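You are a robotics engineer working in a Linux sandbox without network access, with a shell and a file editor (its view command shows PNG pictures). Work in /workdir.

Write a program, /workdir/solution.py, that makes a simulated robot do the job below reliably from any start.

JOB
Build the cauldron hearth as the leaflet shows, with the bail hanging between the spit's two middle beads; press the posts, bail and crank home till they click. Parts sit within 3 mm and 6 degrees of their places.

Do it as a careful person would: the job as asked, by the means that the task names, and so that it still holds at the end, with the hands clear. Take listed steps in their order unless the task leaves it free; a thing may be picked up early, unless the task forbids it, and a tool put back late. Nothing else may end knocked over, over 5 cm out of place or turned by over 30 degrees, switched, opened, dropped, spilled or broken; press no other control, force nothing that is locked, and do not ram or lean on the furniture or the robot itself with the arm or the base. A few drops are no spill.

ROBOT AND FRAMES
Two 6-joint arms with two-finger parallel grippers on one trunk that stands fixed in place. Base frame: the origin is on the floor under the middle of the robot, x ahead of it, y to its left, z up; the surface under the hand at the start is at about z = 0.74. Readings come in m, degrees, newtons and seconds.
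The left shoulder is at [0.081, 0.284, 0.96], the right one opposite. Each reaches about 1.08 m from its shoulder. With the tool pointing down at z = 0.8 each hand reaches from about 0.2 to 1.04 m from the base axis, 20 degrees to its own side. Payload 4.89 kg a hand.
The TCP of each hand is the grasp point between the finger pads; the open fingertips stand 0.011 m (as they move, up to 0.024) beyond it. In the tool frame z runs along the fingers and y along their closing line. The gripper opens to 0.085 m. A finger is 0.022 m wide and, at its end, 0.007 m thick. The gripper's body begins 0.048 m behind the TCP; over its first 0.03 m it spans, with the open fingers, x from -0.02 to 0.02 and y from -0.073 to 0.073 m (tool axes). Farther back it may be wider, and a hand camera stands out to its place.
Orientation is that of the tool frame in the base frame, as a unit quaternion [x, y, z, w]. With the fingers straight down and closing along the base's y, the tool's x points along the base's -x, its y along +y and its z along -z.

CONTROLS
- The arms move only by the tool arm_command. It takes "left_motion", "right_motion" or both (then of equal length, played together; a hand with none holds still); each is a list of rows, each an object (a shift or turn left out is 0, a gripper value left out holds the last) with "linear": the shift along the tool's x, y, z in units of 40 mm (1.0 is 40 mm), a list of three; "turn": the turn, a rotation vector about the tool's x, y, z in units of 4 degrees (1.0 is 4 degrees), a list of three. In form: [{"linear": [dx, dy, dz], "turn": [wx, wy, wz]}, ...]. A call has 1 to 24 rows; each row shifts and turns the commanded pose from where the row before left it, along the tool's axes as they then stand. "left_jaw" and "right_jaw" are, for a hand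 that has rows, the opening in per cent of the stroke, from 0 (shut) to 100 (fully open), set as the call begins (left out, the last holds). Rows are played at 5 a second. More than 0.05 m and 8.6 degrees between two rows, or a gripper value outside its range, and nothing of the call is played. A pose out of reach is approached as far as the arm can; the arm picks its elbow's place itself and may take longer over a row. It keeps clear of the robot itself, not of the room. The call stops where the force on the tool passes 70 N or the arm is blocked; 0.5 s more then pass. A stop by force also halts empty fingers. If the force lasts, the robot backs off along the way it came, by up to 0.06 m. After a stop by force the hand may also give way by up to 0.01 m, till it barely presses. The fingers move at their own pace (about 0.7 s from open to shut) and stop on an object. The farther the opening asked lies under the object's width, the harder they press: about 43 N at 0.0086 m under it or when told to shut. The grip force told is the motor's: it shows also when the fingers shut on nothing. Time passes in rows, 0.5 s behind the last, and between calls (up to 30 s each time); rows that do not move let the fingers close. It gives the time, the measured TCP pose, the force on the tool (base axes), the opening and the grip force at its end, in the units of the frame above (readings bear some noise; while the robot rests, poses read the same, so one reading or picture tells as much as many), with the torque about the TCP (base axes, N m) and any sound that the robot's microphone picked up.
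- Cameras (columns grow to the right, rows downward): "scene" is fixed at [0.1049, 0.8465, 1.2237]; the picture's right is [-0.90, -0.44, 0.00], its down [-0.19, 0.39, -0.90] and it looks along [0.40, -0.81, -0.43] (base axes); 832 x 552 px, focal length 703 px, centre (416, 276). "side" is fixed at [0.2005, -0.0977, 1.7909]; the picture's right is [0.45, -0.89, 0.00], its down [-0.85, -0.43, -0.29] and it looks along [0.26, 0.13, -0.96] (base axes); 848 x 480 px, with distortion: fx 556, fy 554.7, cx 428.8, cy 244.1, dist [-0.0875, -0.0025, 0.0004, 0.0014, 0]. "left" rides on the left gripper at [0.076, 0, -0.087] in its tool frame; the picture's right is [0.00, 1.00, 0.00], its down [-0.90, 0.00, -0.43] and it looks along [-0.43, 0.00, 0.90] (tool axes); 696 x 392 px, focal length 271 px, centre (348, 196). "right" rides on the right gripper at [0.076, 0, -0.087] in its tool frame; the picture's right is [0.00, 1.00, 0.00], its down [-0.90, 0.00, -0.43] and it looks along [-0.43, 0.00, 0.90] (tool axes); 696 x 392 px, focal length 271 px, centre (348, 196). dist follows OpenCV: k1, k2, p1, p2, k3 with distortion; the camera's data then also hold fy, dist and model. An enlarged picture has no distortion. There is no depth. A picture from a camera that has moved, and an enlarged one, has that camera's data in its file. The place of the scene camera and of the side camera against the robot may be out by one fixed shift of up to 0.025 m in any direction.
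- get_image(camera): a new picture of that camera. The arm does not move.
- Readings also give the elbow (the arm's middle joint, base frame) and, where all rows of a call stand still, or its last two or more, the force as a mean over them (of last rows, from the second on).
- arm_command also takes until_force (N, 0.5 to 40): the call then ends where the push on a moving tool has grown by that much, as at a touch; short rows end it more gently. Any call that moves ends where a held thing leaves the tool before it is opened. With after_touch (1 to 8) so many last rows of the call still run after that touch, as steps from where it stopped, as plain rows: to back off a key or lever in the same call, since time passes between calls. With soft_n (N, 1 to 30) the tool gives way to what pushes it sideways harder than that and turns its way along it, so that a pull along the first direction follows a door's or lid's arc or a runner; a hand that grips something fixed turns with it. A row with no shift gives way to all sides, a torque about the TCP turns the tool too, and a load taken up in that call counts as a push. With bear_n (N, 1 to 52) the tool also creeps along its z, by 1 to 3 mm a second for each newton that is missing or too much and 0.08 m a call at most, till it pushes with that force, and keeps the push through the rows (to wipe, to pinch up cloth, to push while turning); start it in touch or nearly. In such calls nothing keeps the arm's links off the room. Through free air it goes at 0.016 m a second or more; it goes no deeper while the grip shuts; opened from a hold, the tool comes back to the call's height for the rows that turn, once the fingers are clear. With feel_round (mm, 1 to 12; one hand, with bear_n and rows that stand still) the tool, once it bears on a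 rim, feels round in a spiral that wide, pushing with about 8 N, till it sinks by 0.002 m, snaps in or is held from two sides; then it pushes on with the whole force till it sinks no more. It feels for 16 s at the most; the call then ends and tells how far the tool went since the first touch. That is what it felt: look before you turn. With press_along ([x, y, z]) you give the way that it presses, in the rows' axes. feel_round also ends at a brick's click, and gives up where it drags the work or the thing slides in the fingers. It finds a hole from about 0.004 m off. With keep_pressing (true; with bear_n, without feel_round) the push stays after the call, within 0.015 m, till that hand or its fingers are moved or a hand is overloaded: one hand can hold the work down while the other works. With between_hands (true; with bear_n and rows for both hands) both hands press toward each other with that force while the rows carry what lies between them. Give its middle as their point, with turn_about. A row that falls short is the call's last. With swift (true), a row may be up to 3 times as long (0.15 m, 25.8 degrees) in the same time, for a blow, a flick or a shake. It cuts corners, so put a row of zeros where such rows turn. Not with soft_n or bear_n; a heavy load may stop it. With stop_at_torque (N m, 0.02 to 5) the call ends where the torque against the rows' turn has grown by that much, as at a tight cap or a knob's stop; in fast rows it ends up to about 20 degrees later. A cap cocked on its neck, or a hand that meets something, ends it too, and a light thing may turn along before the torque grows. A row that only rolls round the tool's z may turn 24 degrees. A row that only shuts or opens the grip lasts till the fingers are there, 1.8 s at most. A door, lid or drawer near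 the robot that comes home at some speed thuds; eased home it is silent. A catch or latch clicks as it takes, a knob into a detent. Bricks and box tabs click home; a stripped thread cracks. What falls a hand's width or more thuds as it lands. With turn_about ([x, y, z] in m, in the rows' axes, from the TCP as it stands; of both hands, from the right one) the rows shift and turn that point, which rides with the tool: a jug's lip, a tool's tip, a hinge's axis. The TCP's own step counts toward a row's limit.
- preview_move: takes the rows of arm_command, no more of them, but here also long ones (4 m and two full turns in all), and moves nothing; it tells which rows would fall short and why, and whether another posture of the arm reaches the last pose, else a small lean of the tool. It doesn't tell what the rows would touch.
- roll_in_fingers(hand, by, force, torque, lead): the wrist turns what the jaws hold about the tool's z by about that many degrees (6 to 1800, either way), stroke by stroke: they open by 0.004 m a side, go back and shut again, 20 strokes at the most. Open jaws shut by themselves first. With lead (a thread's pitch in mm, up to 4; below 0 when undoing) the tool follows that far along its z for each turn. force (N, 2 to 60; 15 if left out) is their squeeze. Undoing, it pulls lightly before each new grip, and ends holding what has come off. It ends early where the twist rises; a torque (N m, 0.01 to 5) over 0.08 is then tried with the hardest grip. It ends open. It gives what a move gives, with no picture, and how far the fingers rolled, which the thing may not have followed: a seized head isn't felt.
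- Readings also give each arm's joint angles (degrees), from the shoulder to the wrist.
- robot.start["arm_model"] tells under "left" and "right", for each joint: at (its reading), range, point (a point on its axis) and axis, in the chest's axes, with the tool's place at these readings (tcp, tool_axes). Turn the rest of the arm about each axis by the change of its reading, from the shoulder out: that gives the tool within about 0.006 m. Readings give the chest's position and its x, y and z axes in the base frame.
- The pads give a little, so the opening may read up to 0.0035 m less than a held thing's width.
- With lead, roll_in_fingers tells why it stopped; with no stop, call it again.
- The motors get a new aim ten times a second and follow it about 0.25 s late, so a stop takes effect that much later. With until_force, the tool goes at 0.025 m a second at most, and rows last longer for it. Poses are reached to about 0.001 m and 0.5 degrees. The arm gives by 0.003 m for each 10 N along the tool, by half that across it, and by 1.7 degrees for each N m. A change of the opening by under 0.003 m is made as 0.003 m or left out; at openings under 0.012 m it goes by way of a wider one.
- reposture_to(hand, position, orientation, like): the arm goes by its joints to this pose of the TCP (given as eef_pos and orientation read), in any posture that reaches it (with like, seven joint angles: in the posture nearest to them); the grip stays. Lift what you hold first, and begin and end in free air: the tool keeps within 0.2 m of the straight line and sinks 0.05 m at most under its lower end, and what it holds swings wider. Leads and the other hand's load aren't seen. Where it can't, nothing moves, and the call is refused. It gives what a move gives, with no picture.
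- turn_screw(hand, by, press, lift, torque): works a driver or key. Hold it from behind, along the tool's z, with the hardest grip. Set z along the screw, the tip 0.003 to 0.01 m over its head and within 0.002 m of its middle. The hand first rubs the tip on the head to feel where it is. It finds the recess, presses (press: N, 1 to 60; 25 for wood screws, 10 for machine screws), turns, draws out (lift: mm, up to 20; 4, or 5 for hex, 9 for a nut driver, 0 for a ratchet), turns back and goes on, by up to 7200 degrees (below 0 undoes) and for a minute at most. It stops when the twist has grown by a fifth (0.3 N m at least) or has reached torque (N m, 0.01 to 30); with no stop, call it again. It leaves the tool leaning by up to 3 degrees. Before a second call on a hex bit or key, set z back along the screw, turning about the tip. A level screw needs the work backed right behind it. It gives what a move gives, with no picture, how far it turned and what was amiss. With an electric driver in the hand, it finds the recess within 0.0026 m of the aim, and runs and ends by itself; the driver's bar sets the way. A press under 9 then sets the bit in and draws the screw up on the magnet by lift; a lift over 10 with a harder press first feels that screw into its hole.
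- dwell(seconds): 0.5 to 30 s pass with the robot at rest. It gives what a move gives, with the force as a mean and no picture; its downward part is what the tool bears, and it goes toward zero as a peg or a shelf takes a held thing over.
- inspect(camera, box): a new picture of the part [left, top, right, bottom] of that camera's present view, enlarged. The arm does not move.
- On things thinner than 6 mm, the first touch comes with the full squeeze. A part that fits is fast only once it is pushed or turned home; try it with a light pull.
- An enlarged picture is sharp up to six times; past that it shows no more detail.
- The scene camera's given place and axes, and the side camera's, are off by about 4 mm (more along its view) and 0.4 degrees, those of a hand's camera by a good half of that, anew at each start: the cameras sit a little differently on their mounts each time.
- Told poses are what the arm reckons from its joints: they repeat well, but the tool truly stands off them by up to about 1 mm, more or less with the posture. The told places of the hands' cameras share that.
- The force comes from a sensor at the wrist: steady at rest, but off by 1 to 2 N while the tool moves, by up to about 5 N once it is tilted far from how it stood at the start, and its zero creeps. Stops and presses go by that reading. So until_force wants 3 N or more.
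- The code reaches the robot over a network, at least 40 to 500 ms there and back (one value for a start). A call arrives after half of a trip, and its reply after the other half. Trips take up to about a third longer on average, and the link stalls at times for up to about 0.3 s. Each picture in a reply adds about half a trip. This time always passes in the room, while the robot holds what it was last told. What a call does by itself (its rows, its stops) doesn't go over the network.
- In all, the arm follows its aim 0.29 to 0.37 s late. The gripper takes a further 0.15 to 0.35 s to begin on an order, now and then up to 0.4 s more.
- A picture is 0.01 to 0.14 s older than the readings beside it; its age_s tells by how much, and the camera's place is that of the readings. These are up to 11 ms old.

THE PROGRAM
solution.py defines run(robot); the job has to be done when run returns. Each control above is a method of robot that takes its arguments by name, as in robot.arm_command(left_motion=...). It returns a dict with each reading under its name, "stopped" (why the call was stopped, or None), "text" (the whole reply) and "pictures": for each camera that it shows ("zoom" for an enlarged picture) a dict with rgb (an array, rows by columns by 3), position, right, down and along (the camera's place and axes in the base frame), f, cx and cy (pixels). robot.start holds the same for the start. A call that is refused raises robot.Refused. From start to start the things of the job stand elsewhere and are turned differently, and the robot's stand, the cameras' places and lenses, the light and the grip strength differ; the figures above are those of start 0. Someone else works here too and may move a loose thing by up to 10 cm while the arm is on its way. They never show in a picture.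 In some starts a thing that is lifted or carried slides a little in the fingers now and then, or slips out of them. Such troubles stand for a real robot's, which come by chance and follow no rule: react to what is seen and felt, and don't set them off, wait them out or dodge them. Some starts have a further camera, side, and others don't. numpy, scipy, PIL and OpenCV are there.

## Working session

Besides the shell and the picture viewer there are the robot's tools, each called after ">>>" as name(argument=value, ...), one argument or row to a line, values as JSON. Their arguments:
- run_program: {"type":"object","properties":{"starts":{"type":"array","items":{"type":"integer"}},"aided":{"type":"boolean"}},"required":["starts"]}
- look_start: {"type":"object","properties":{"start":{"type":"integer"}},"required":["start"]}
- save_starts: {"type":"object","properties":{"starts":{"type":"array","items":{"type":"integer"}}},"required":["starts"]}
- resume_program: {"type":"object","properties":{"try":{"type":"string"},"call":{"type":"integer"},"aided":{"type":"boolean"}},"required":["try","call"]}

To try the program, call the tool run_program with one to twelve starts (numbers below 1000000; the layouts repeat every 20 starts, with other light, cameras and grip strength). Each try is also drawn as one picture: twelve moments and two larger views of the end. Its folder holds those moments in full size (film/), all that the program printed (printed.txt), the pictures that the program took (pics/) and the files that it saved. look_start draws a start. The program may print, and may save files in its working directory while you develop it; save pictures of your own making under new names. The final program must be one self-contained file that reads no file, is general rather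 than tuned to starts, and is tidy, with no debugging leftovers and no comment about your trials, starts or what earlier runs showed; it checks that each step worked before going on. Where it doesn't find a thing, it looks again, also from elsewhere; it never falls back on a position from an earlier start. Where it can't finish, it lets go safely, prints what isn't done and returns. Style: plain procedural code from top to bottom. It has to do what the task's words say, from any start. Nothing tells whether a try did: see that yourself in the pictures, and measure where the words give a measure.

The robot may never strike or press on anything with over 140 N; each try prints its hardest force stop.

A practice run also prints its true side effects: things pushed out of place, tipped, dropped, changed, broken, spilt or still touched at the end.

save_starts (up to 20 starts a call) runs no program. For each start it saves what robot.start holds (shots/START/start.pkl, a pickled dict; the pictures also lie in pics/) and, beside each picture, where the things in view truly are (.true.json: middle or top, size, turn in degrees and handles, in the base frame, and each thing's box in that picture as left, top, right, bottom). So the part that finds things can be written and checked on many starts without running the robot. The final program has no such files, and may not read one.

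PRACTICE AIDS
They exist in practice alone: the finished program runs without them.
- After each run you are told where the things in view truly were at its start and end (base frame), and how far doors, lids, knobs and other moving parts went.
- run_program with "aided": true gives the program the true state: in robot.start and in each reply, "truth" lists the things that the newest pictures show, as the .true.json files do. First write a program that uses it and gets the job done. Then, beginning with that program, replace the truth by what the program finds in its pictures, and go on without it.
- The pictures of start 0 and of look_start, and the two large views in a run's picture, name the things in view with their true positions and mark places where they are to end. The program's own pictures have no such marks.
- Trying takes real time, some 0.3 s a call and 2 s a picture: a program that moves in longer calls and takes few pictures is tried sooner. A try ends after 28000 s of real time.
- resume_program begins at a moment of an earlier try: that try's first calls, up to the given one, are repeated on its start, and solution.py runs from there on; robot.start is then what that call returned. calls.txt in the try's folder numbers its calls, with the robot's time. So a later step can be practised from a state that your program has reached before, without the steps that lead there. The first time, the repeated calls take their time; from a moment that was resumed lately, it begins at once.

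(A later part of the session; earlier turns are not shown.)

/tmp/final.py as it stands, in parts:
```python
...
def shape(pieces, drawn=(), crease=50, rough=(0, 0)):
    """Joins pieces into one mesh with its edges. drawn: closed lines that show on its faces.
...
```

View /tmp/a.png

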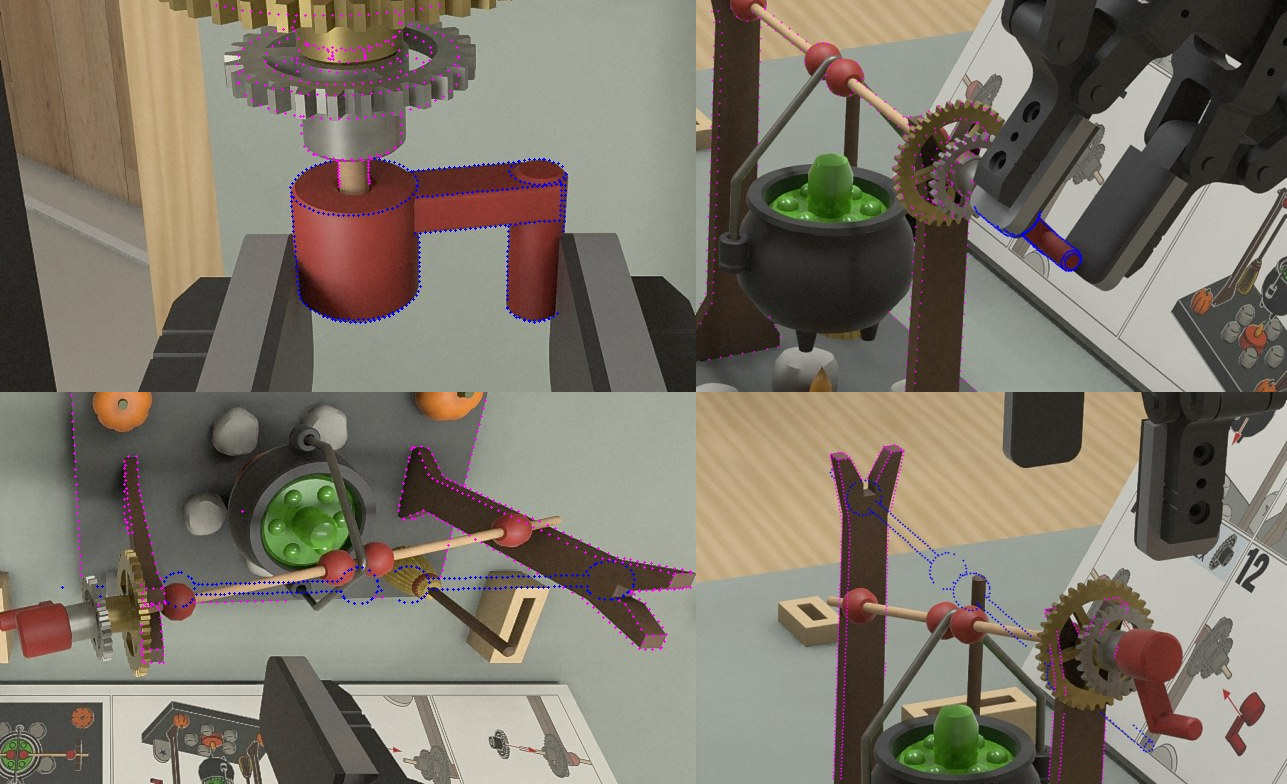

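```bash
cd /workdir/runs; grep -A70 "STEP crank" 034_start124/log.txt | grep -v "still\|refit" | cut -c1-150 | sed -n 2,45p; grep -A40 "STEP crank" 034_start127/log.txt | grep -v "still\|refit\|measure" | cut -c1-150 | sed -n 2,28p; sed -n 660,672p 034_start121/calls.txt | cut -c1-260
```

```text
[1366s c681] grip crank right cost 5.03 tilt 13 [ 0.354 -0.467  0.772] in part [-0.034 -0.978  0.208] 0.030600000000000002
[1373s c685] closed 0.0308 39.1 [-0.5  -0.25  0.74] [ 0.279  0.325 -0.221]
[1392s c692] measure_ crank [0.82 0.63] [0.48 0.58] part [-1.   0.5 -1.1 -0.1 -1.   0.4] host [ 0.7  0.7 -1.2  0.  -0.  -0.1] 2 13
[1400s c695] measure_ crank [0.78 0.66] [0.53 0.54] part [-0.4  0.4 -0.5 -0.5 -2.4 -1. ] host [-0.8 -0.1 -1.1  0.   0.1  0.1] 1 13
[1413s c701] measure_ crank [0.8  0.62] [0.47 0.65] part [-0.3  0.  -0.   0.2 -1.3 -0.2] host [-0.3  1.1 -1.3  0.1  0.2  0. ] 0 13
[1413s c701] threaded 5.1
[1437s c709]   push 9.0 [-0.  0. -0.] [0. 0. 0.] 0.0 False
[1438s c710]   push 7.0 [ 0.2 -0.  -0.1] [0. 0. 0.] -0.0 False
[1440s c711]   push 4.7 [ 0.3 -0.  -0.1] [0. 0. 0.] 0.1 False
[1441s c712]   push 4.2 [-0.5  0.  -0.1] [ 0.  -0.4  0. ] 2.6 False
[1443s c713]   push 3.8 [ 0. -0.  0.] [ 0.3 -0.6 -0.1] 6.2 False
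[1444s c714]   push 2.7 [-0.6  0.  -0.2] [ 0.3 -0.7 -0.3] 9.6 False
[1446s c715]   push 2.6 [-0.4  0.  -0.2] [ 0.1 -1.  -0.2] 14.0 False
[1447s c716]   push 1.4 [-0.5  0.  -0.5] [ 0.1 -1.3 -0.1] 16.8 False
[1449s c717]   push 0.0 [-0.7  0.  -0.6] [ 0.  -1.2 -0.1] 17.2 False
[1452s c719]    STOP heard: thud / stopped in row 1 (right hand): the held thing left the tool; the commanded pose is now the measured one
[1469s c727] sits_ spit [0.71 0.47] [0.34 0.4 ] part [-3.7 -0.4 -4.3  0.1 -1.5 -3. ] host [ 0.7 -2.6 -0.1  0.9 -0.2  2.4] 2 3
[1473s c729] sits_ spit [0.27 0.28 0.49] [0.39 0.32 0.33] part [-3.8 -0.3 -1.9  1.1  1.2 -3.3] host [-0.1 -0.3  0.6  0.4  0.3  0.2] 2 3
[1473s c729] SITS spit None
[1473s c729] TROUBLE the spit does not lie in the forks ['attempt', 'slide_on', 'look_down']
[1543s c767] sits_ spit [0.81 0.9 ] [0.76 0.67] part [ 0.9 -0.3  0.3  0.5  8.3  0.1] host [ 0.8  0.3  0.1 -0.   0.3  0.1] 0 2
[1543s c767] SITS spit [-0.5 -0.7  0.2  0.5  8.   0. ]
[1543s c769] sits_ crank [0.26 0.26] [0.95 0.9 ] part [   2.5    1.4   -1.3   -8.9 -163.8    7.7] host [-0.2  0.4  1.   0.1 -0.   0. ] 9 19
[1554s c771] sits_ crank [0.23 0.2  0.28] [0.94 0.94 0.87] part [ 1.9  0.7 -0.7 -2.8 -0.7 -2.1] host [ 0.4  0.   0.4  0.  -0.  -0.1] 0 19
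[1554s c771] SITS crank None
[1554s c771] TROUBLE the crank is not on the spit ['attempt', 'slide_on']
[1615s c803] found crank [ 0.497 -0.236  0.754] 90
[1660s c811] grip crank right cost 11.11 tilt 48 [ 0.489 -0.235  0.772] in part [ 0.116 -0.659  0.743] 0.030600000000000002
[1667s c815] closed 0.0308 38.9 [ 0.48 -1.4   1.73] [ 0.131 -0.146 -0.431]
[1670s c816] put down crank [ 0.383 -0.35   0.759] tilt 90 tool 48
[1686s c820]   let go at [-0.4  0.4 -5.   0.2  0.  -0.2] 6.3
[1704s c832] grip crank right cost 2.63 tilt 0 [ 0.392 -0.362  0.771] in part [ 0.174 -0.985 -0.   ] 0.030600000000000002
[1711s c836] closed 0.0308 38.7 [-0.3  -0.02  0.52] [ 0.131 -0.123  0.349]
[1718s c840] measure_ crank [0.81 0.67] [0.48 0.52] part [-0.2  0.6 -0.9 -0.6 -0.9 -0.3] host [ 0.8  0.8 -0.7  0.1  0.1  0.4] 1 13
[1727s c843] measure_ crank [0.81 0.71] [0.53 0.51] part [-0.1  0.4 -0.3 -0.2 -1.2 -0.7] host [-0.1  0.5 -1.  -0.   0.2 -0.3] 0 13
[1741s c849] measure_ crank [0.78 0.7 ] [0.56 0.54] part [-0.5 -0.5  0.2 -0.4 -0.5  0.2] host [-0.3 -0.5 -0.9  0.   0.1  0.3] 1 13
[1741s c849] threaded 6.4
[1761s c854]   push 7.6 [-0. -0. -0.] [0. 0. 0.] 0.0 False
[1763s c855]   push 5.3 [-0.2  0.  -0.1] [0. 0. 0.] 0.3 False
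[1764s c856]   push 4.7 [ 0.2 -0.  -0.1] [ 0.  -0.4 -0.1] 3.2 False
[1766s c857]   push 4.8 [-0.2  0.  -0.1] [ 0.2 -1.5 -0.5] 6.5 False
[1767s c858]   push 4.5 [-0.   0.  -0.2] [ 0.1 -1.7 -0.4] 11.1 False
[1769s c859]   push 2.7 [-0.1  0.  -0.2] [-0.3 -1.6 -0.3] 12.4 False
[1770s c860]    SOUND heard: snap ['stopped', 'text', 'time_s', 'heard', 'pictures']
[1493s c704] grip crank right cost 2.6 tilt 0 [ 0.442 -0.404  0.771] in part [ 0.174 -0.985 -0.   ] 0.030600000000000002
[1500s c708] closed 0.0302 41.9 [-1.46 -0.37  1.86] [0.304 0.105 0.722]
[1542s c723] threaded 6.1
[1562s c728]   push 7.9 [-0.1 -0.   0. ] [0. 0. 0.] 0.0 False
[1564s c729]   push 5.6 [-0.4 -0.  -0.3] [-0.1  0.1  0. ] 0.2 False
[1566s c730]   push 4.8 [-0.5 -0.  -0.1] [-0.1 -0.3  0. ] 3.1 False
[1567s c731]   push 4.2 [-0.3 -0.   0.1] [ 0.1 -0.6  0. ] 6.4 False
[1569s c732]   push 3.1 [ 0.   0.  -0.1] [ 0.3 -1.  -0.1] 9.1 False
[1570s c733]   push 2.7 [-0.2 -0.   0.1] [ 0.2 -1.2 -0.1] 11.8 False
[1572s c734]   push -1.8 [ 2.   0.1 -1.5] [-1.  -0.4 -0.8] 7.6 False
[1598s c747] sits_ spit [0.85 0.9 ] [0.7  0.76] part [ 1.8  0.3  0.5  0.1 -0.1  2.3] host [ 1.6  0.1  0.2 -0.1  0.1  1.9] 0 2
[1598s c747] SITS spit [-0.2 -0.1  0.3  0.2 -0.3  0.4]
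[1598s c749] sits_ crank [0.67 0.73] [0.92 0.91] part [ 1.2 -1.3 -0.8 -3.5 48.1  0.4] host [0.2 0.5 0.1 0.2 0.2 0.5] 16 19
[1609s c751] sits_ crank [0.71 0.69 0.59] [0.93 0.91 0.91] part [-0.5 -1.7  0.4 -3.7 47.4 -0.6] host [-0.6 -0.2  1.2  0.2  0.2  0. ] 15 18
[1609s c751] SITS crank [ 0.  -1.5 -0.4 -3.9 47.1 -0.5]
[1609s c751] ON SPIT crank 1.5 -2.3 False
[1642s c758]   push 11.5 [-0.   0.  -0.2] [0. 0. 0.] 0.0 False
[1643s c759]   push 9.6 [-0.5 -0.  -0.4] [0. 0. 0.] 0.2 False
[1645s c760]   push 8.3 [ 0.2  0.  -0.5] [ 0.  -0.2  0. ] 2.4 False
[1646s c761]   push 8.2 [-0.1 -0.  -0.1] [ 0.1 -0.6 -0.3] 6.6 False
[1648s c762]   push 7.8 [-0.  -0.  -0.1] [ 0.2 -1.1 -0.4] 11.6 False
[1649s c763]   push 7.7 [-0.4 -0.  -0.1] [ 0.2 -1.4  0. ] 17.3 False
[1651s c764]    SOUND heard: snap ['stopped', 'text', 'time_s', 'heard', 'pictures']
[1651s c764]   push 6.7 [-0.5 -0.  -0.2] [-0.1 -1.6 -0.1] 19.5 True
[1675s c776] sits_ spit [0.87 0.9 ] [0.67 0.74] part [ 0.1  1.9  0.6 -0.3  5.6  0.5] host [ 0.1  0.5  0.4 -0.1  0.1  0. ] 1 2
[1675s c776] SITS spit [-0.2  1.2  0.3 -0.2  5.5  0.4]
[1675s c778] sits_ crank [0.71 0.64] [0.91 0.91] part [ 0.7  0.4  0.5  0.  -4.  -0.2] host [-0.3  0.4  0.9  0.2  0.   0.6] 0 18
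660 1251.3 s arm_command
661 1252.7 s arm_command
662 1254.0 s arm_command
663 1255.4 s arm_command
664 1256.8 s arm_command
665 1258.1 s arm_command
666 1259.5 s arm_command
667 1260.9 s arm_command
668 1262.2 s arm_command
669 1263.6 s arm_command
670 1265.0 s arm_command
671 1266.8 s arm_command
672 1268.5 s arm_command
```

```bash
cd /workdir/runs; grep "CHECKPOINT s5" -A140 034_start131/log.txt | grep -v "still\|refit [^s]" | grep -i "stone\|TROUBLE\|let go" | cut -c1-130 | sed -n 12,60p; python3 - <<'EOF'
import cv2,glob,numpy as np
fs=sorted(glob.glob('/workdir/runs/034_start131/*_refit_stone.jpg'))[-16:]
print([f[-19:-16] for f in fs])
ims=[cv2.imread(f) for f in fs]
ims=[cv2.resize(i[:,:1392] if i.shape[1]>=1392 else np.hstack([i,i])[:,:1392],(520,146)) for i in ims]
ims+= [ims[0]*0]*(-len(ims)%3)
cv2.imwrite('/tmp/a.png',np.vstack([np.hstack(ims[k:k+3]) for k in range(0,len(ims),3)]))
EOF
```

```text
[627s c277] refit stone 0.2 0.07 moved [-11.858   1.935  -0.004] tilt 92.9 2 
[627s c277] TROUBLE the stone is not where it was ['attempt', 'fit_in', 'take']
[680s c309] refit stone 0.37 0.74 moved [-0.345 14.741 -0.046] tilt 90.2 16 
[723s c316] refit stone 0.59 0.37 moved [ 1.823  0.495 -2.448] tilt 180.0 16 
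[735s c320] refit stone 0.64 0.25 moved [ 0.748 -0.005  0.   ] tilt 179.9 16 
[743s c321] grip stone left cost 6.54 tilt 48 [0.458 0.31  0.772] in part [-0.743  0.     0.669] 0.0216
[752s c326] put down stone [0.488 0.12  0.762] tilt 90 tool 42
[764s c329]   let go at [ 0.2  0.3 -2.3 -0.2  0.2  0.1] 2.5
[789s c336] refit stone 0.08 0.08 moved [-9.869  5.267 -0.02 ] tilt 92.6 2 
[789s c336] TROUBLE the stone is not where it was ['attempt', 'fit_in', 'take']
[843s c368] refit stone 0.02 0.07 moved [-10.601   3.706  -0.01 ] tilt 92.1 2 
[843s c368] found stone [0.498 0.141 0.746] 0
[879s c372] refit stone 0.6 0.72 moved [-0.247  0.605  1.127] tilt 180.0 16 
[892s c376] refit stone 0.65 0.27 moved [ 0.605 -0.115  0.022] tilt 179.9 16 
[901s c379] grip stone left cost 6.19 tilt 48 [0.488 0.147 0.772] in part [-0.743  0.     0.669] 0.0216
[911s c384] put down stone [0.493 0.14  0.762] tilt 90 tool 42
[926s c390]   let go at [-0.1  0.3 -2.7  0.   0.3 -0.2] 2.6
[951s c400] refit stone 0.06 0.09 moved [-7.838 -5.426 -0.018] tilt 92.7 2 
[951s c400] TROUBLE the stone is not where it was ['attempt', 'fit_in', 'take']
[1007s c433] refit stone 0.13 0.1 moved [-10.7    -6.541  -0.017] tilt 91.2 2 
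[1007s c433] found stone [0.48  0.161 0.746] 0
[1047s c440] refit stone 0.58 0.69 moved [0.329 0.077 1.117] tilt 180.0 16 
[1060s c444] refit stone 0.65 0.29 moved [ 0.738 -0.694  0.02 ] tilt 179.9 16 
[1067s c445] grip stone left cost 6.21 tilt 48 [0.471 0.167 0.772] in part [-0.743  0.     0.669] 0.0216
[1077s c450] put down stone [0.492 0.16  0.762] tilt 90 tool 42
[1087s c453]   let go at [ 0.3  0.1 -2.   0.1 -0.2 -0.1] 1.9
[1109s c460] refit stone 0.25 0.09 moved [-16.     -1.767  -0.009] tilt 92.7 16 
[1109s c460] TROUBLE the stone is not where it was ['attempt', 'fit_in', 'take']
[1172s c496] refit stone 0.06 0.07 moved [-9.572 -2.071 -0.005] tilt 92.6 2 
[1172s c496] found stone [0.487 0.182 0.746] 0
[1213s c502] refit stone 0.6 0.72 moved [ 0.113 -0.371  1.113] tilt 180.0 16 
[1226s c506] refit stone 0.63 0.3 moved [ 0.687 -0.434  0.025] tilt 179.9 16 
[1234s c507] grip stone left cost 6.22 tilt 48 [0.478 0.188 0.772] in part [-0.743  0.     0.669] 0.0216
[1243s c512] put down stone [0.491 0.18  0.762] tilt 90 tool 42
[1254s c515]   let go at [-0.4  0.4 -2.6 -0.1 -0.   0. ] 2.6
[1276s c522] refit stone 0.32 0.11 moved [-12.765  -7.477  -0.005] tilt 92.8 16 
[1276s c522] TROUBLE the stone is not where it was ['attempt', 'fit_in', 'take']
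[1334s c555] refit stone 0.22 0.34 moved [-13.35    0.119  -3.627] tilt 0.0 16 
['026', '027', '028', '029', '030', '031', '032', '033', '034', '035', '036', '037', '038', '039', '040', '041']
```

View /tmp/a.png

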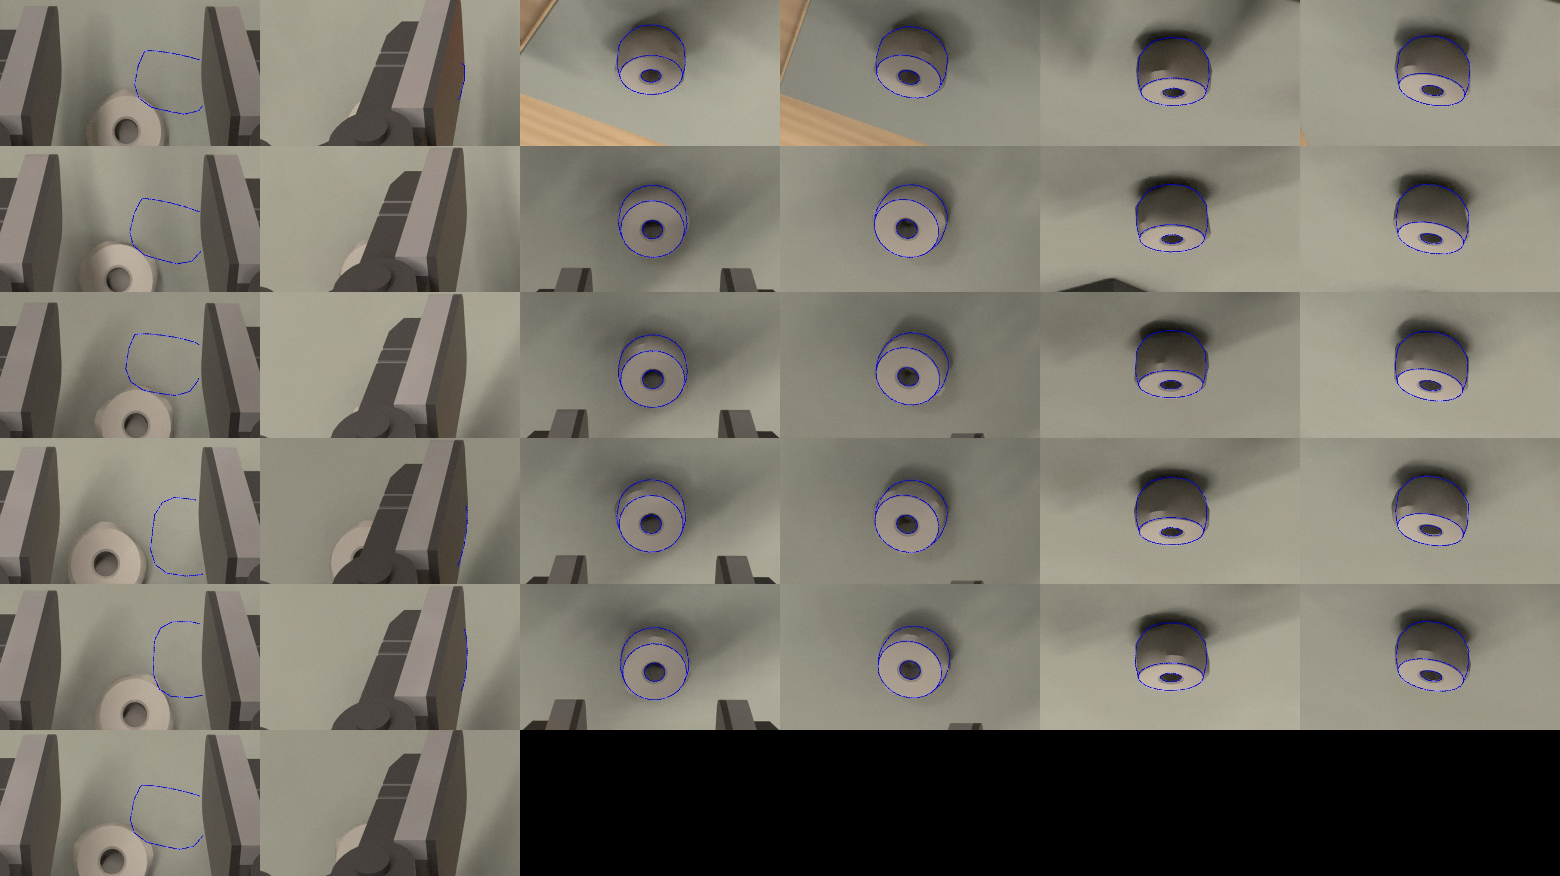

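```bash
cd /workdir/dev; export OMP_NUM_THREADS=1 OPENBLAS_NUM_THREADS=1; ls ../runs/034_start131/*_refit_stone.jpg | head -30 | xargs -n1 basename | tr '\n' ' '; python3 - <<'EOF'
import cv2,glob,numpy as np
fs=[glob.glob(f'/workdir/runs/034_start131/{k:03d}_*.jpg')[0] for k in (22,23,24)]
print(fs)
ims=[cv2.imread(f) for f in fs]
ims=[cv2.resize(i[:,:1392] if i.shape[1]>=1392 else np.hstack([i,i])[:,:1392],(900,253)) for i in ims]
cv2.imwrite('/tmp/a.png',np.vstack(ims))
EOF
```

```text
005_refit_stone.jpg 009_refit_stone.jpg 013_refit_stone.jpg 017_refit_stone.jpg 018_refit_stone.jpg 022_refit_stone.jpg 023_refit_stone.jpg 024_refit_stone.jpg 025_refit_stone.jpg 026_refit_stone.jpg 027_refit_stone.jpg 028_refit_stone.jpg 029_refit_stone.jpg 030_refit_stone.jpg 031_refit_stone.jpg 032_refit_stone.jpg 033_refit_stone.jpg 034_refit_stone.jpg 035_refit_stone.jpg 036_refit_stone.jpg 037_refit_stone.jpg 038_refit_stone.jpg 039_refit_stone.jpg 040_refit_stone.jpg 041_refit_stone.jpg ['/workdir/runs/034_start131/022_refit_stone.jpg', '/workdir/runs/034_start131/023_refit_stone.jpg', '/workdir/runs/034_start131/024_refit_stone.jpg']
```

View /tmp/a.png

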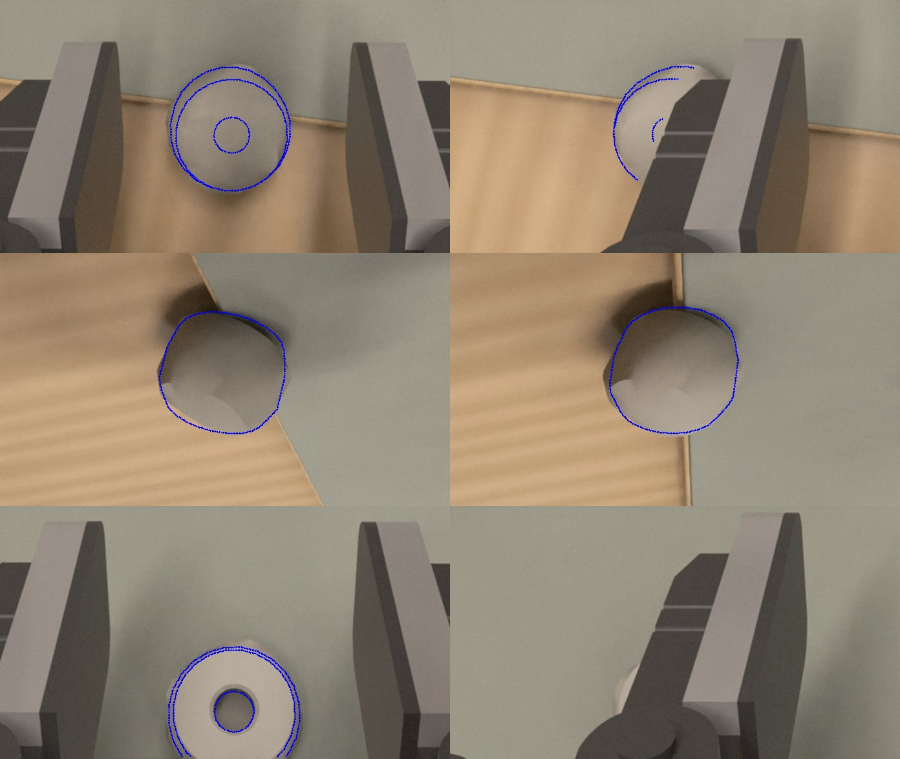

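```bash
cd /workdir/dev; ls; wc -l src/*; cat src/85_spit.py
```

```text
ck.py
devlog.py
dr.py
e1.py
e10.py
e11.py
e12.py
e2.py
e3.py
e4.py
e5.py
e6.py
e7.py
e8.py
e9.py
eD.py
eR.py
ed.py
final.py
kin.py
lib0.py
mk
mkr
mks
mont.py
old
src
st.py
t.py
t0.py
t1.py
t10.py
t11.py
t12.py
t13.py
t14.py
t15.py
t16.py
t17.py
t18.py
t19.py
t2.py
t20.py
t21.py
t22.py
t23.py
t24.py
t25.py
t26.py
t3.py
t4.py
t5.py
t6.py
t7.py
t8.py
t9.py
util.py
    71 src/10_geom.py
   109 src/20_shapes.py
   107 src/30_parts.py
   180 src/40_fit.py
   347 src/45_find.py
   222 src/50_arm.py
   256 src/60_plan.py
   180 src/70_survey.py
   384 src/80_steps.py
   270 src/85_spit.py
   101 src/90_main.py
  2227 total


# ---------------------------------------------------------------- the spit and what goes on it

AXLE = frame([0, 0, 0.13165], -Y, Z)
TIP, BUTT, EYE = 108 * MM, -84 * MM, 73.5 * MM
# In mm: where along a hub it is gripped, its width, how far the fingers reach past its axis, and its length.
HUBS = {'big gear': (14.5, 10.8, 8, 10), 'little gear': (14.5, 10.4, 8, 10), 'crank': (11, 14, 5, 14)}


def named(name):
    return next(thing for thing in THINGS if thing['name'] == name)


def stand():
    """The base with its posts."""
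    return [ROOM['base']] + [thing for thing in THINGS if thing['name'] == 'post']


def crossing(spit, cauldron):
    """Where along the spit it passes through the bail, or None if it doesn't."""
    T = inv(cauldron['pose']) @ spit['pose']
    z = -T[1, 3] / (T[1, 2] or 1e-9)
    x, _, height = apply(T, [0, 0, z])
    return z if BUTT < z < TIP and abs(x) < 0.032 and 0.03 < height < min(0.1, 0.097 - abs(x)) else None


def way_off(hand):
    """The poses by which a load comes free: straight up, or out of the bail for a spit that has fallen in it."""
    spit, grip = named('spit'), hand['grip']
    cauldron = named('full cauldron') if hand['load'] is spit else None
    z = crossing(spit, cauldron) if cauldron and not cauldron['on'] else None
    for swing in () if z is None else (0, 20, -20, 40, -40):
        end = BUTT - 0.025 if inv(grip)[2, 3] > z else TIP + 0.025
        along = turn(Z, swing)[:3, :3] @ (spit['pose'][:3, 2] * [1, 1, 0])
        level = frame(apply(cauldron['pose'], [0, 0, EYE]), along, spit['pose'][:3, 0])
        inside, outside = (level @ shift(0, 0, -s) @ inv(grip) for s in (z, end))
        poses, around = between(inside, outside, 0.008), obstacles([spit, cauldron])
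        if reachable(hand, poses) and all(min(clearance(T, hand_boxes(hand['width'], 0), around)) > 2 * MM for T in poses):
            height = apply(inv(cauldron['pose']) @ spit['pose'], [0, 0, z])[2]
            over_rim = shift(max(0, 0.053 - height) * cauldron['pose'][:3, 2]) @ hand['aim']
            return line(hand, over_rim, 0.005) + between(over_rim, inside, 0.005, 3) + poses
    return line(hand, at(0, 0, 35) @ hand['aim'], 0.008)


def threading(hand, grip, pose):
    """The spit's pose in the frame of a cauldron at this pose, once the hand has put it through the bail. None if it can't."""
    boxes, around = hand_boxes(3.3 * MM, 0), obstacles([named('spit'), named('full cauldron')])
    load, ways = apply(grip, KINDS['spit']['cloud']), []
    for side in (1, -1):
        goal = frame([0, 0, EYE], side * Y, Z)
        tools = [pose @ goal @ at(0, 0, z) @ inv(grip) for z in range(0, 106, 15)]
        if min(min(clearance(T, boxes, around, load)) for T in tools) > (3.5 if hand['load'] else 5) * MM:
            joints = [joints_for(hand, T, spare=3 if hand['load'] else 6) for T in tools]
            if all(j is not None for j in joints):
                ways.append((abs(joints[0][5] - hand['joints'][5]), side, goal))
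    return min(ways)[2] if ways else None


def make_room(cauldron, grips):
    """Of these hands, each with its grip on the spit, gives one that can thread it. Moves the cauldron if none can."""
    for hand, grip in grips:
        if angle(cauldron['pose'][:3, 2], Z) < 5 and threading(hand, grip, cauldron['pose']) is not None:
            return hand
    for hand, grip in grips:
        places = [P for P in free_places(cauldron, Z, 0) if threading(hand, grip, P) is not None]
        if places:
            put_down(take(cauldron, places, [free for free in HANDS.values() if not free['load']]), places)
            return hand
    raise Trouble('there is no room to put the spit through the bail')


def hook(hand, cauldron):
    """Puts the held spit through the bail and lifts the cauldron with it."""
    hosts = [cauldron]
    make_room(cauldron, [(hand, hand['grip'])])
    park(other(hand))
    goal = threading(hand, hand['grip'], cauldron['pose'])
    if goal is None:
        raise Trouble('the cauldron does not stand handy for the spit')
    travel(hand, at(0, 0, 35) @ cauldron['pose'] @ goal @ inv(hand['grip']))
    T = measure(hand, hosts, cloud_of(cauldron)) @ goal
    outside = T @ at(0, 0, 100) @ inv(hand['grip'])
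    travel(hand, outside)
    try:
        carry(hand, line(hand, T @ inv(hand['grip']), 0.008))
        T = measure(hand, hosts, cloud_of(cauldron)) @ goal @ inv(hand['grip'])
        settle(hand, T)
        carry(hand, line(hand, at(0, 0, 15.6) @ T, 0.002))
        cauldron['on'] = hand['load']
        carry(hand, line(hand, at(0, 0, 22) @ T, 0.002))
        seen = measure(hand, hosts, cloud_of(cauldron))
        if abs((inv(hand['pose'] @ hand['grip']) @ seen @ at(0, 0, 93))[2, 3]) > 3.5 * MM:
            raise Trouble('the bail does not hang between the middle beads')
    except Trouble:
        sweep(hand, line(hand, raised(hand['aim'], outside[2, 3]), 0.003))
        sweep(hand, line(hand, outside, 0.008))
        move_thing(cauldron, laid(cauldron['kind'], cauldron['pose']))
        cauldron['on'] = None
        raise
    carry(hand, line(hand, at(0, 0, 40) @ T, 0.003))


def hang(spit, cauldron):
    """Lays the spit in the forks with the cauldron on it, and sees that both sit right."""
    base, hands = ROOM['base'], list(HANDS.values())
    goals, idle = [base['pose'] @ AXLE], not any(hand['load'] for hand in hands)
    THINGS[:] = beside(THINGS, *family(cauldron)[1:])
    cauldron.update(name='full cauldron', kind=KINDS['full cauldron'])
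    threaded = crossing(spit, cauldron) is not None
    if idle and threaded and cauldron['pose'][2, 3] > base['pose'][2, 3] + 0.035:
        cauldron['on'] = spit
    if idle and not threaded:
        plans = sorted(filter(None, (plan_grip(spit, goals, [hand]) for hand in hands)), key=lambda plan: plan['cost'])
        hands = [make_room(cauldron, [(plan['hand'], inv(plan['tool'])) for plan in plans])] if plans else hands
    hand = take(spit, goals, hands)
    if not cauldron['on']:
        hook(hand, cauldron)
    T = line_up(hand, stand(), AXLE, 0.016 * Z)
    touch(hand, at(0, 0, 0.5) @ T, 3, MM)
    log('down', tw(T, hand['pose']), DEV['text'])
    let_go(hand, base, base['pose'] @ AXLE, 0.045 * Z)
    hanging = [base['pose'] @ at(0, 0, 42.5) @ spin for spin in alike('full cauldron')]
    move_thing(cauldron, min(hanging, key=lambda P: length(twist_between(P, cauldron['pose']))))
    for thing in (cauldron, spit):
        error = misplacement(hand, thing, stand())
        if error is None or length(error[:3]) > 3 * MM or thing is cauldron and length(error[3:]) > np.radians(6):
            spit['on'] = cauldron['on'] = None
            raise Trouble(f'the {thing["name"]} is not in its place')
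    return spit


def push_along(hand, thing, distance, click):
    """Pushes a part so far along the spit or till it clicks, while the other hand holds the spit just behind a bead.

    Gives how far the hand went.
    """
    holder, spit = other(hand), named('spit')['pose']
    out = spit[:3, 2]
    T = shift(-distance * out) @ hand['pose']
    behind = frame(apply(spit, [0, 0, -0.027]), 0.84 * out - Z, -out) @ shift(0, 0, 7 * MM - fingertip(3 * MM))
    travel(holder, at(0, 0, 40) @ behind, loosened(0))
    if not touch(holder, behind, 6, 4 * MM):
        set_jaw(holder, 0)
    if not 1.8 * MM < holder['width'] < 8 * MM:
        raise Trouble('the spit cannot be held')
    move_both(hand, hand['aim'], holder['aim'])
    start, stay, rest = hand['pose'], holder['pose'], hand['force']
    way = -out * np.sign(distance)
    STATE['clicked'] = False
    for _ in range(40):
        error, drift = (T - hand['pose'])[:3, 3], (stay - holder['pose'])[:3, 3]
        gap, force = (error - drift) @ way, (rest - hand['force']) @ way
        log('  push', round(gap / MM, 1), np.round((error - (error @ out) * out) / MM, 1), np.round(drift / MM, 1), round(force, 1), STATE['clicked'])
        if gap < 0.4 * MM or force > 52 or click and STATE['clicked']:
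            break
        step = 0.6 * (error - (error @ out) * out) + min(gap, 2 * MM) * way
        move_both(hand, shift(step) @ hand['aim'], shift(0.6 * drift) @ holder['aim'])
    move_both(hand, shift((hand['pose'] - hand['aim'])[:3, 3]) @ hand['aim'], stay)
    thing['home'] = STATE['clicked'] or force > 52
    set_jaw(holder, loosened(0))
    sweep(holder, line(holder, at(0, 0, 40) @ holder['aim']))
    park(holder)
    return abs(short_of(hand, start, out))


def start_on(hand, thing, goal, click):
    """Brings a part to the tip of the spit, threads it and pushes it on."""
    base, spit = ROOM['base'], named('spit')
    hosts = stand() + [spit] + [part for part in THINGS if part['on'] is spit and part['name'] in HUBS]
    axle, out, way = inv(base['pose']) @ spit['pose'], spit['pose'][:3, 2], TIP - goal[2, 3]
    goals = [axle @ goal @ turn(Z, a) for a in (range(-45, 46, 15) if click else range(0, 360, 15))]
    take(thing, [base['pose'] @ goal for goal in goals], [hand])
    goal = goals[choose(hand, [base['pose'] @ goal for goal in goals])]
    T = line_up(hand, hosts, goal, (way + 2 * MM) * out)
    outside = hand['aim']
    carry(hand, line(hand, shift((way - 6 * MM) * out) @ T, MM))
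    thing.update(on=spit, home=False)
    short = (inv(measure(hand, hosts, round_about(thing['pose'])) @ goal) @ hand['pose'] @ hand['grip'])[2, 3]
    log('threaded', round((way - short) / MM, 1))
    if short > way - 3 * MM or push_along(hand, thing, short + 4 * MM * click, click) < 1.5 * MM:
        sweep(hand, line(hand, shift(0.01 * out) @ outside, 2 * MM))
        thing['on'] = None
        raise Trouble(f'the {thing["name"]} does not go onto the spit')
    let_go(hand, spit, base['pose'] @ goal, 0.04 * (-hand['aim'][:3, 2] if click else out))


def grip_hub(hand, thing):
    """Grips a part that is on the spit by its hub: a gear from above, the crank along its arm."""
    (along, width, depth, _), pose = np.multiply(HUBS[thing['name']], MM), thing['pose']
    ways = [(pose @ turn(Z, a))[:3, 0] for a in (0, 20, -20)] if thing['name'] == 'crank' else [-Z]
    tools = [frame(apply(pose, [0, 0, along]), way, side * pose[:3, 2]) @ shift(0, 0, depth - fingertip(width))
             for way in ways for side in (1, -1)]
    k = best_of(hand, [(T, -0.045 * T[:3, 2]) for T in tools], hand_boxes(width, 8 * MM), obstacles([thing, named('spit')]))[1]
    if k is None:
        raise Trouble(f'the hub of the {thing["name"]} is out of reach')
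    travel(hand, tools[k] @ at(0, 0, -45), width + 8 * MM)
    if not touch(hand, tools[k], 5, 4 * MM):
        set_jaw(hand, 0)
    log('hub', hand['width'], hand['force'])
    if abs(hand['width'] - width) > 2 * MM:
        raise Trouble(f'the hub of the {thing["name"]} cannot be gripped')
    hand.update(load=thing, grip=inv(tools[k]) @ pose, gripping=hand['width'], origin=(thing['kind'], pose))


def push_from_behind(hand, thing, short, click):
    """Sets the fingers astride the spit behind a part's hub, and pushes it on with their sides."""
    pose, width = thing['pose'], 6 * MM
    place = apply(pose, [0, 0, HUBS[thing['name']][3] * MM + 14 * MM]) + (fingertip(width) - 5 * MM) * Z
    tools = [frame(place, -Z, side * pose[:3, 2]) for side in (1, -1)]
    k = best_of(hand, [(T, 0.045 * Z) for T in tools], hand_boxes(width, 0), obstacles([thing, named('spit')]))[1]
    if k is None:
        raise Trouble(f'the hub of the {thing["name"]} is out of reach')
    travel(hand, at(0, 0, 45) @ tools[k], width)
    if touch(hand, tools[k], 4, 3 * MM):
        raise Trouble(f'the fingers do not come behind the {thing["name"]}')
    push_along(hand, thing, short + 3 * MM + 7 * MM * click, click)
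    sweep(hand, line(hand, tools[k]) + between(tools[k], at(0, 0, 45) @ tools[k]))


def look_down(hand):
    """Goes above the spit's long end and finds the base, and how far the spit has shifted along the forks."""
    base, spit = ROOM['base'], named('spit')
    travel(hand, at(0, 0, 65) @ base['pose'] @ shift(apply(AXLE, [0, 0, 0.085])) @ DOWN, 0.07)
    move_thing(spit, base['pose'] @ AXLE)
    error = misplacement(hand, spit, stand())
    if error is None or length(error[:3]) > 4 * MM:
        raise Trouble('the spit does not lie in the forks')
    move_thing(spit, spit['pose'] @ shift(0, 0, error[:3] @ spit['pose'][:3, 2]))


def on_spit(pose):
    """Whether a part at this pose is on the spit's long end."""
    x, y, z = (inv(named('spit')['pose']) @ pose)[:3, 3]
    return np.hypot(x, y) < 4 * MM and 0.065 < z < TIP


def slide_on(name, seat, click=False):
    """Pushes a part onto the spit, to so many mm from its middle. One that clicks is the crank: its arm is to hang down."""
    hand, spit, thing = HANDS['right'], named('spit'), named(name)
    goal = at(0, 0, seat) @ turn(Z, 180)
    if not thing['on'] and not hand['load'] and on_spit(thing['pose']):
        thing.update(on=spit, home=False, pose=spit['pose'] @ goal)
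    if not thing['on']:
        start_on(hand, thing, goal, click)
    changes = [turn(Z, a) for a in range(20, 360, 20)] if click else [at(0, 0, z) for z in (-5, 5, 10, 15, 20, 25)]
    for _ in range(6):
        look_down(hand)
        error = misplacement(hand, thing, [spit], changes)
        if error is None or not on_spit(nudged(thing['pose'], error)):
            thing['on'] = None
            raise Trouble(f'the {name} is not on the spit')
        seen = inv(spit['pose'] @ goal) @ nudged(thing['pose'], error)
        short, roll = seen[2, 3], heading(seen[:3, 0]) * click
        thing['pose'] = spit['pose'] @ goal @ shift(0, 0, short) @ turn(Z, roll)
        home = thing['home'] and short < 2.5 * MM if click else -2.5 * MM < short < 1.3 * MM
        log('ON SPIT', name, round(short / MM, 1), round(roll, 1), home)
        if home and abs(roll) < 3:
            return thing
        if not home and (short > 0 or click) and abs(roll) < 60:
            push_from_behind(hand, thing, short, click)
            thing['pose'] = spit['pose'] @ goal @ turn(Z, roll)
            continue
        grip_hub(hand, thing)
        if not home and not click:
            push_along(hand, thing, short, click)
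        sweep(hand, [spit['pose'] @ turn(Z, -a) @ inv(spit['pose']) @ hand['aim']
                     for a in np.linspace(0, roll, int(abs(roll) / 4) + 2)])
        let_go(hand, spit, spit['pose'] @ goal, -0.04 * hand['aim'][:3, 2])
    raise Trouble(f'the {name} does not come to its place on the spit')
```

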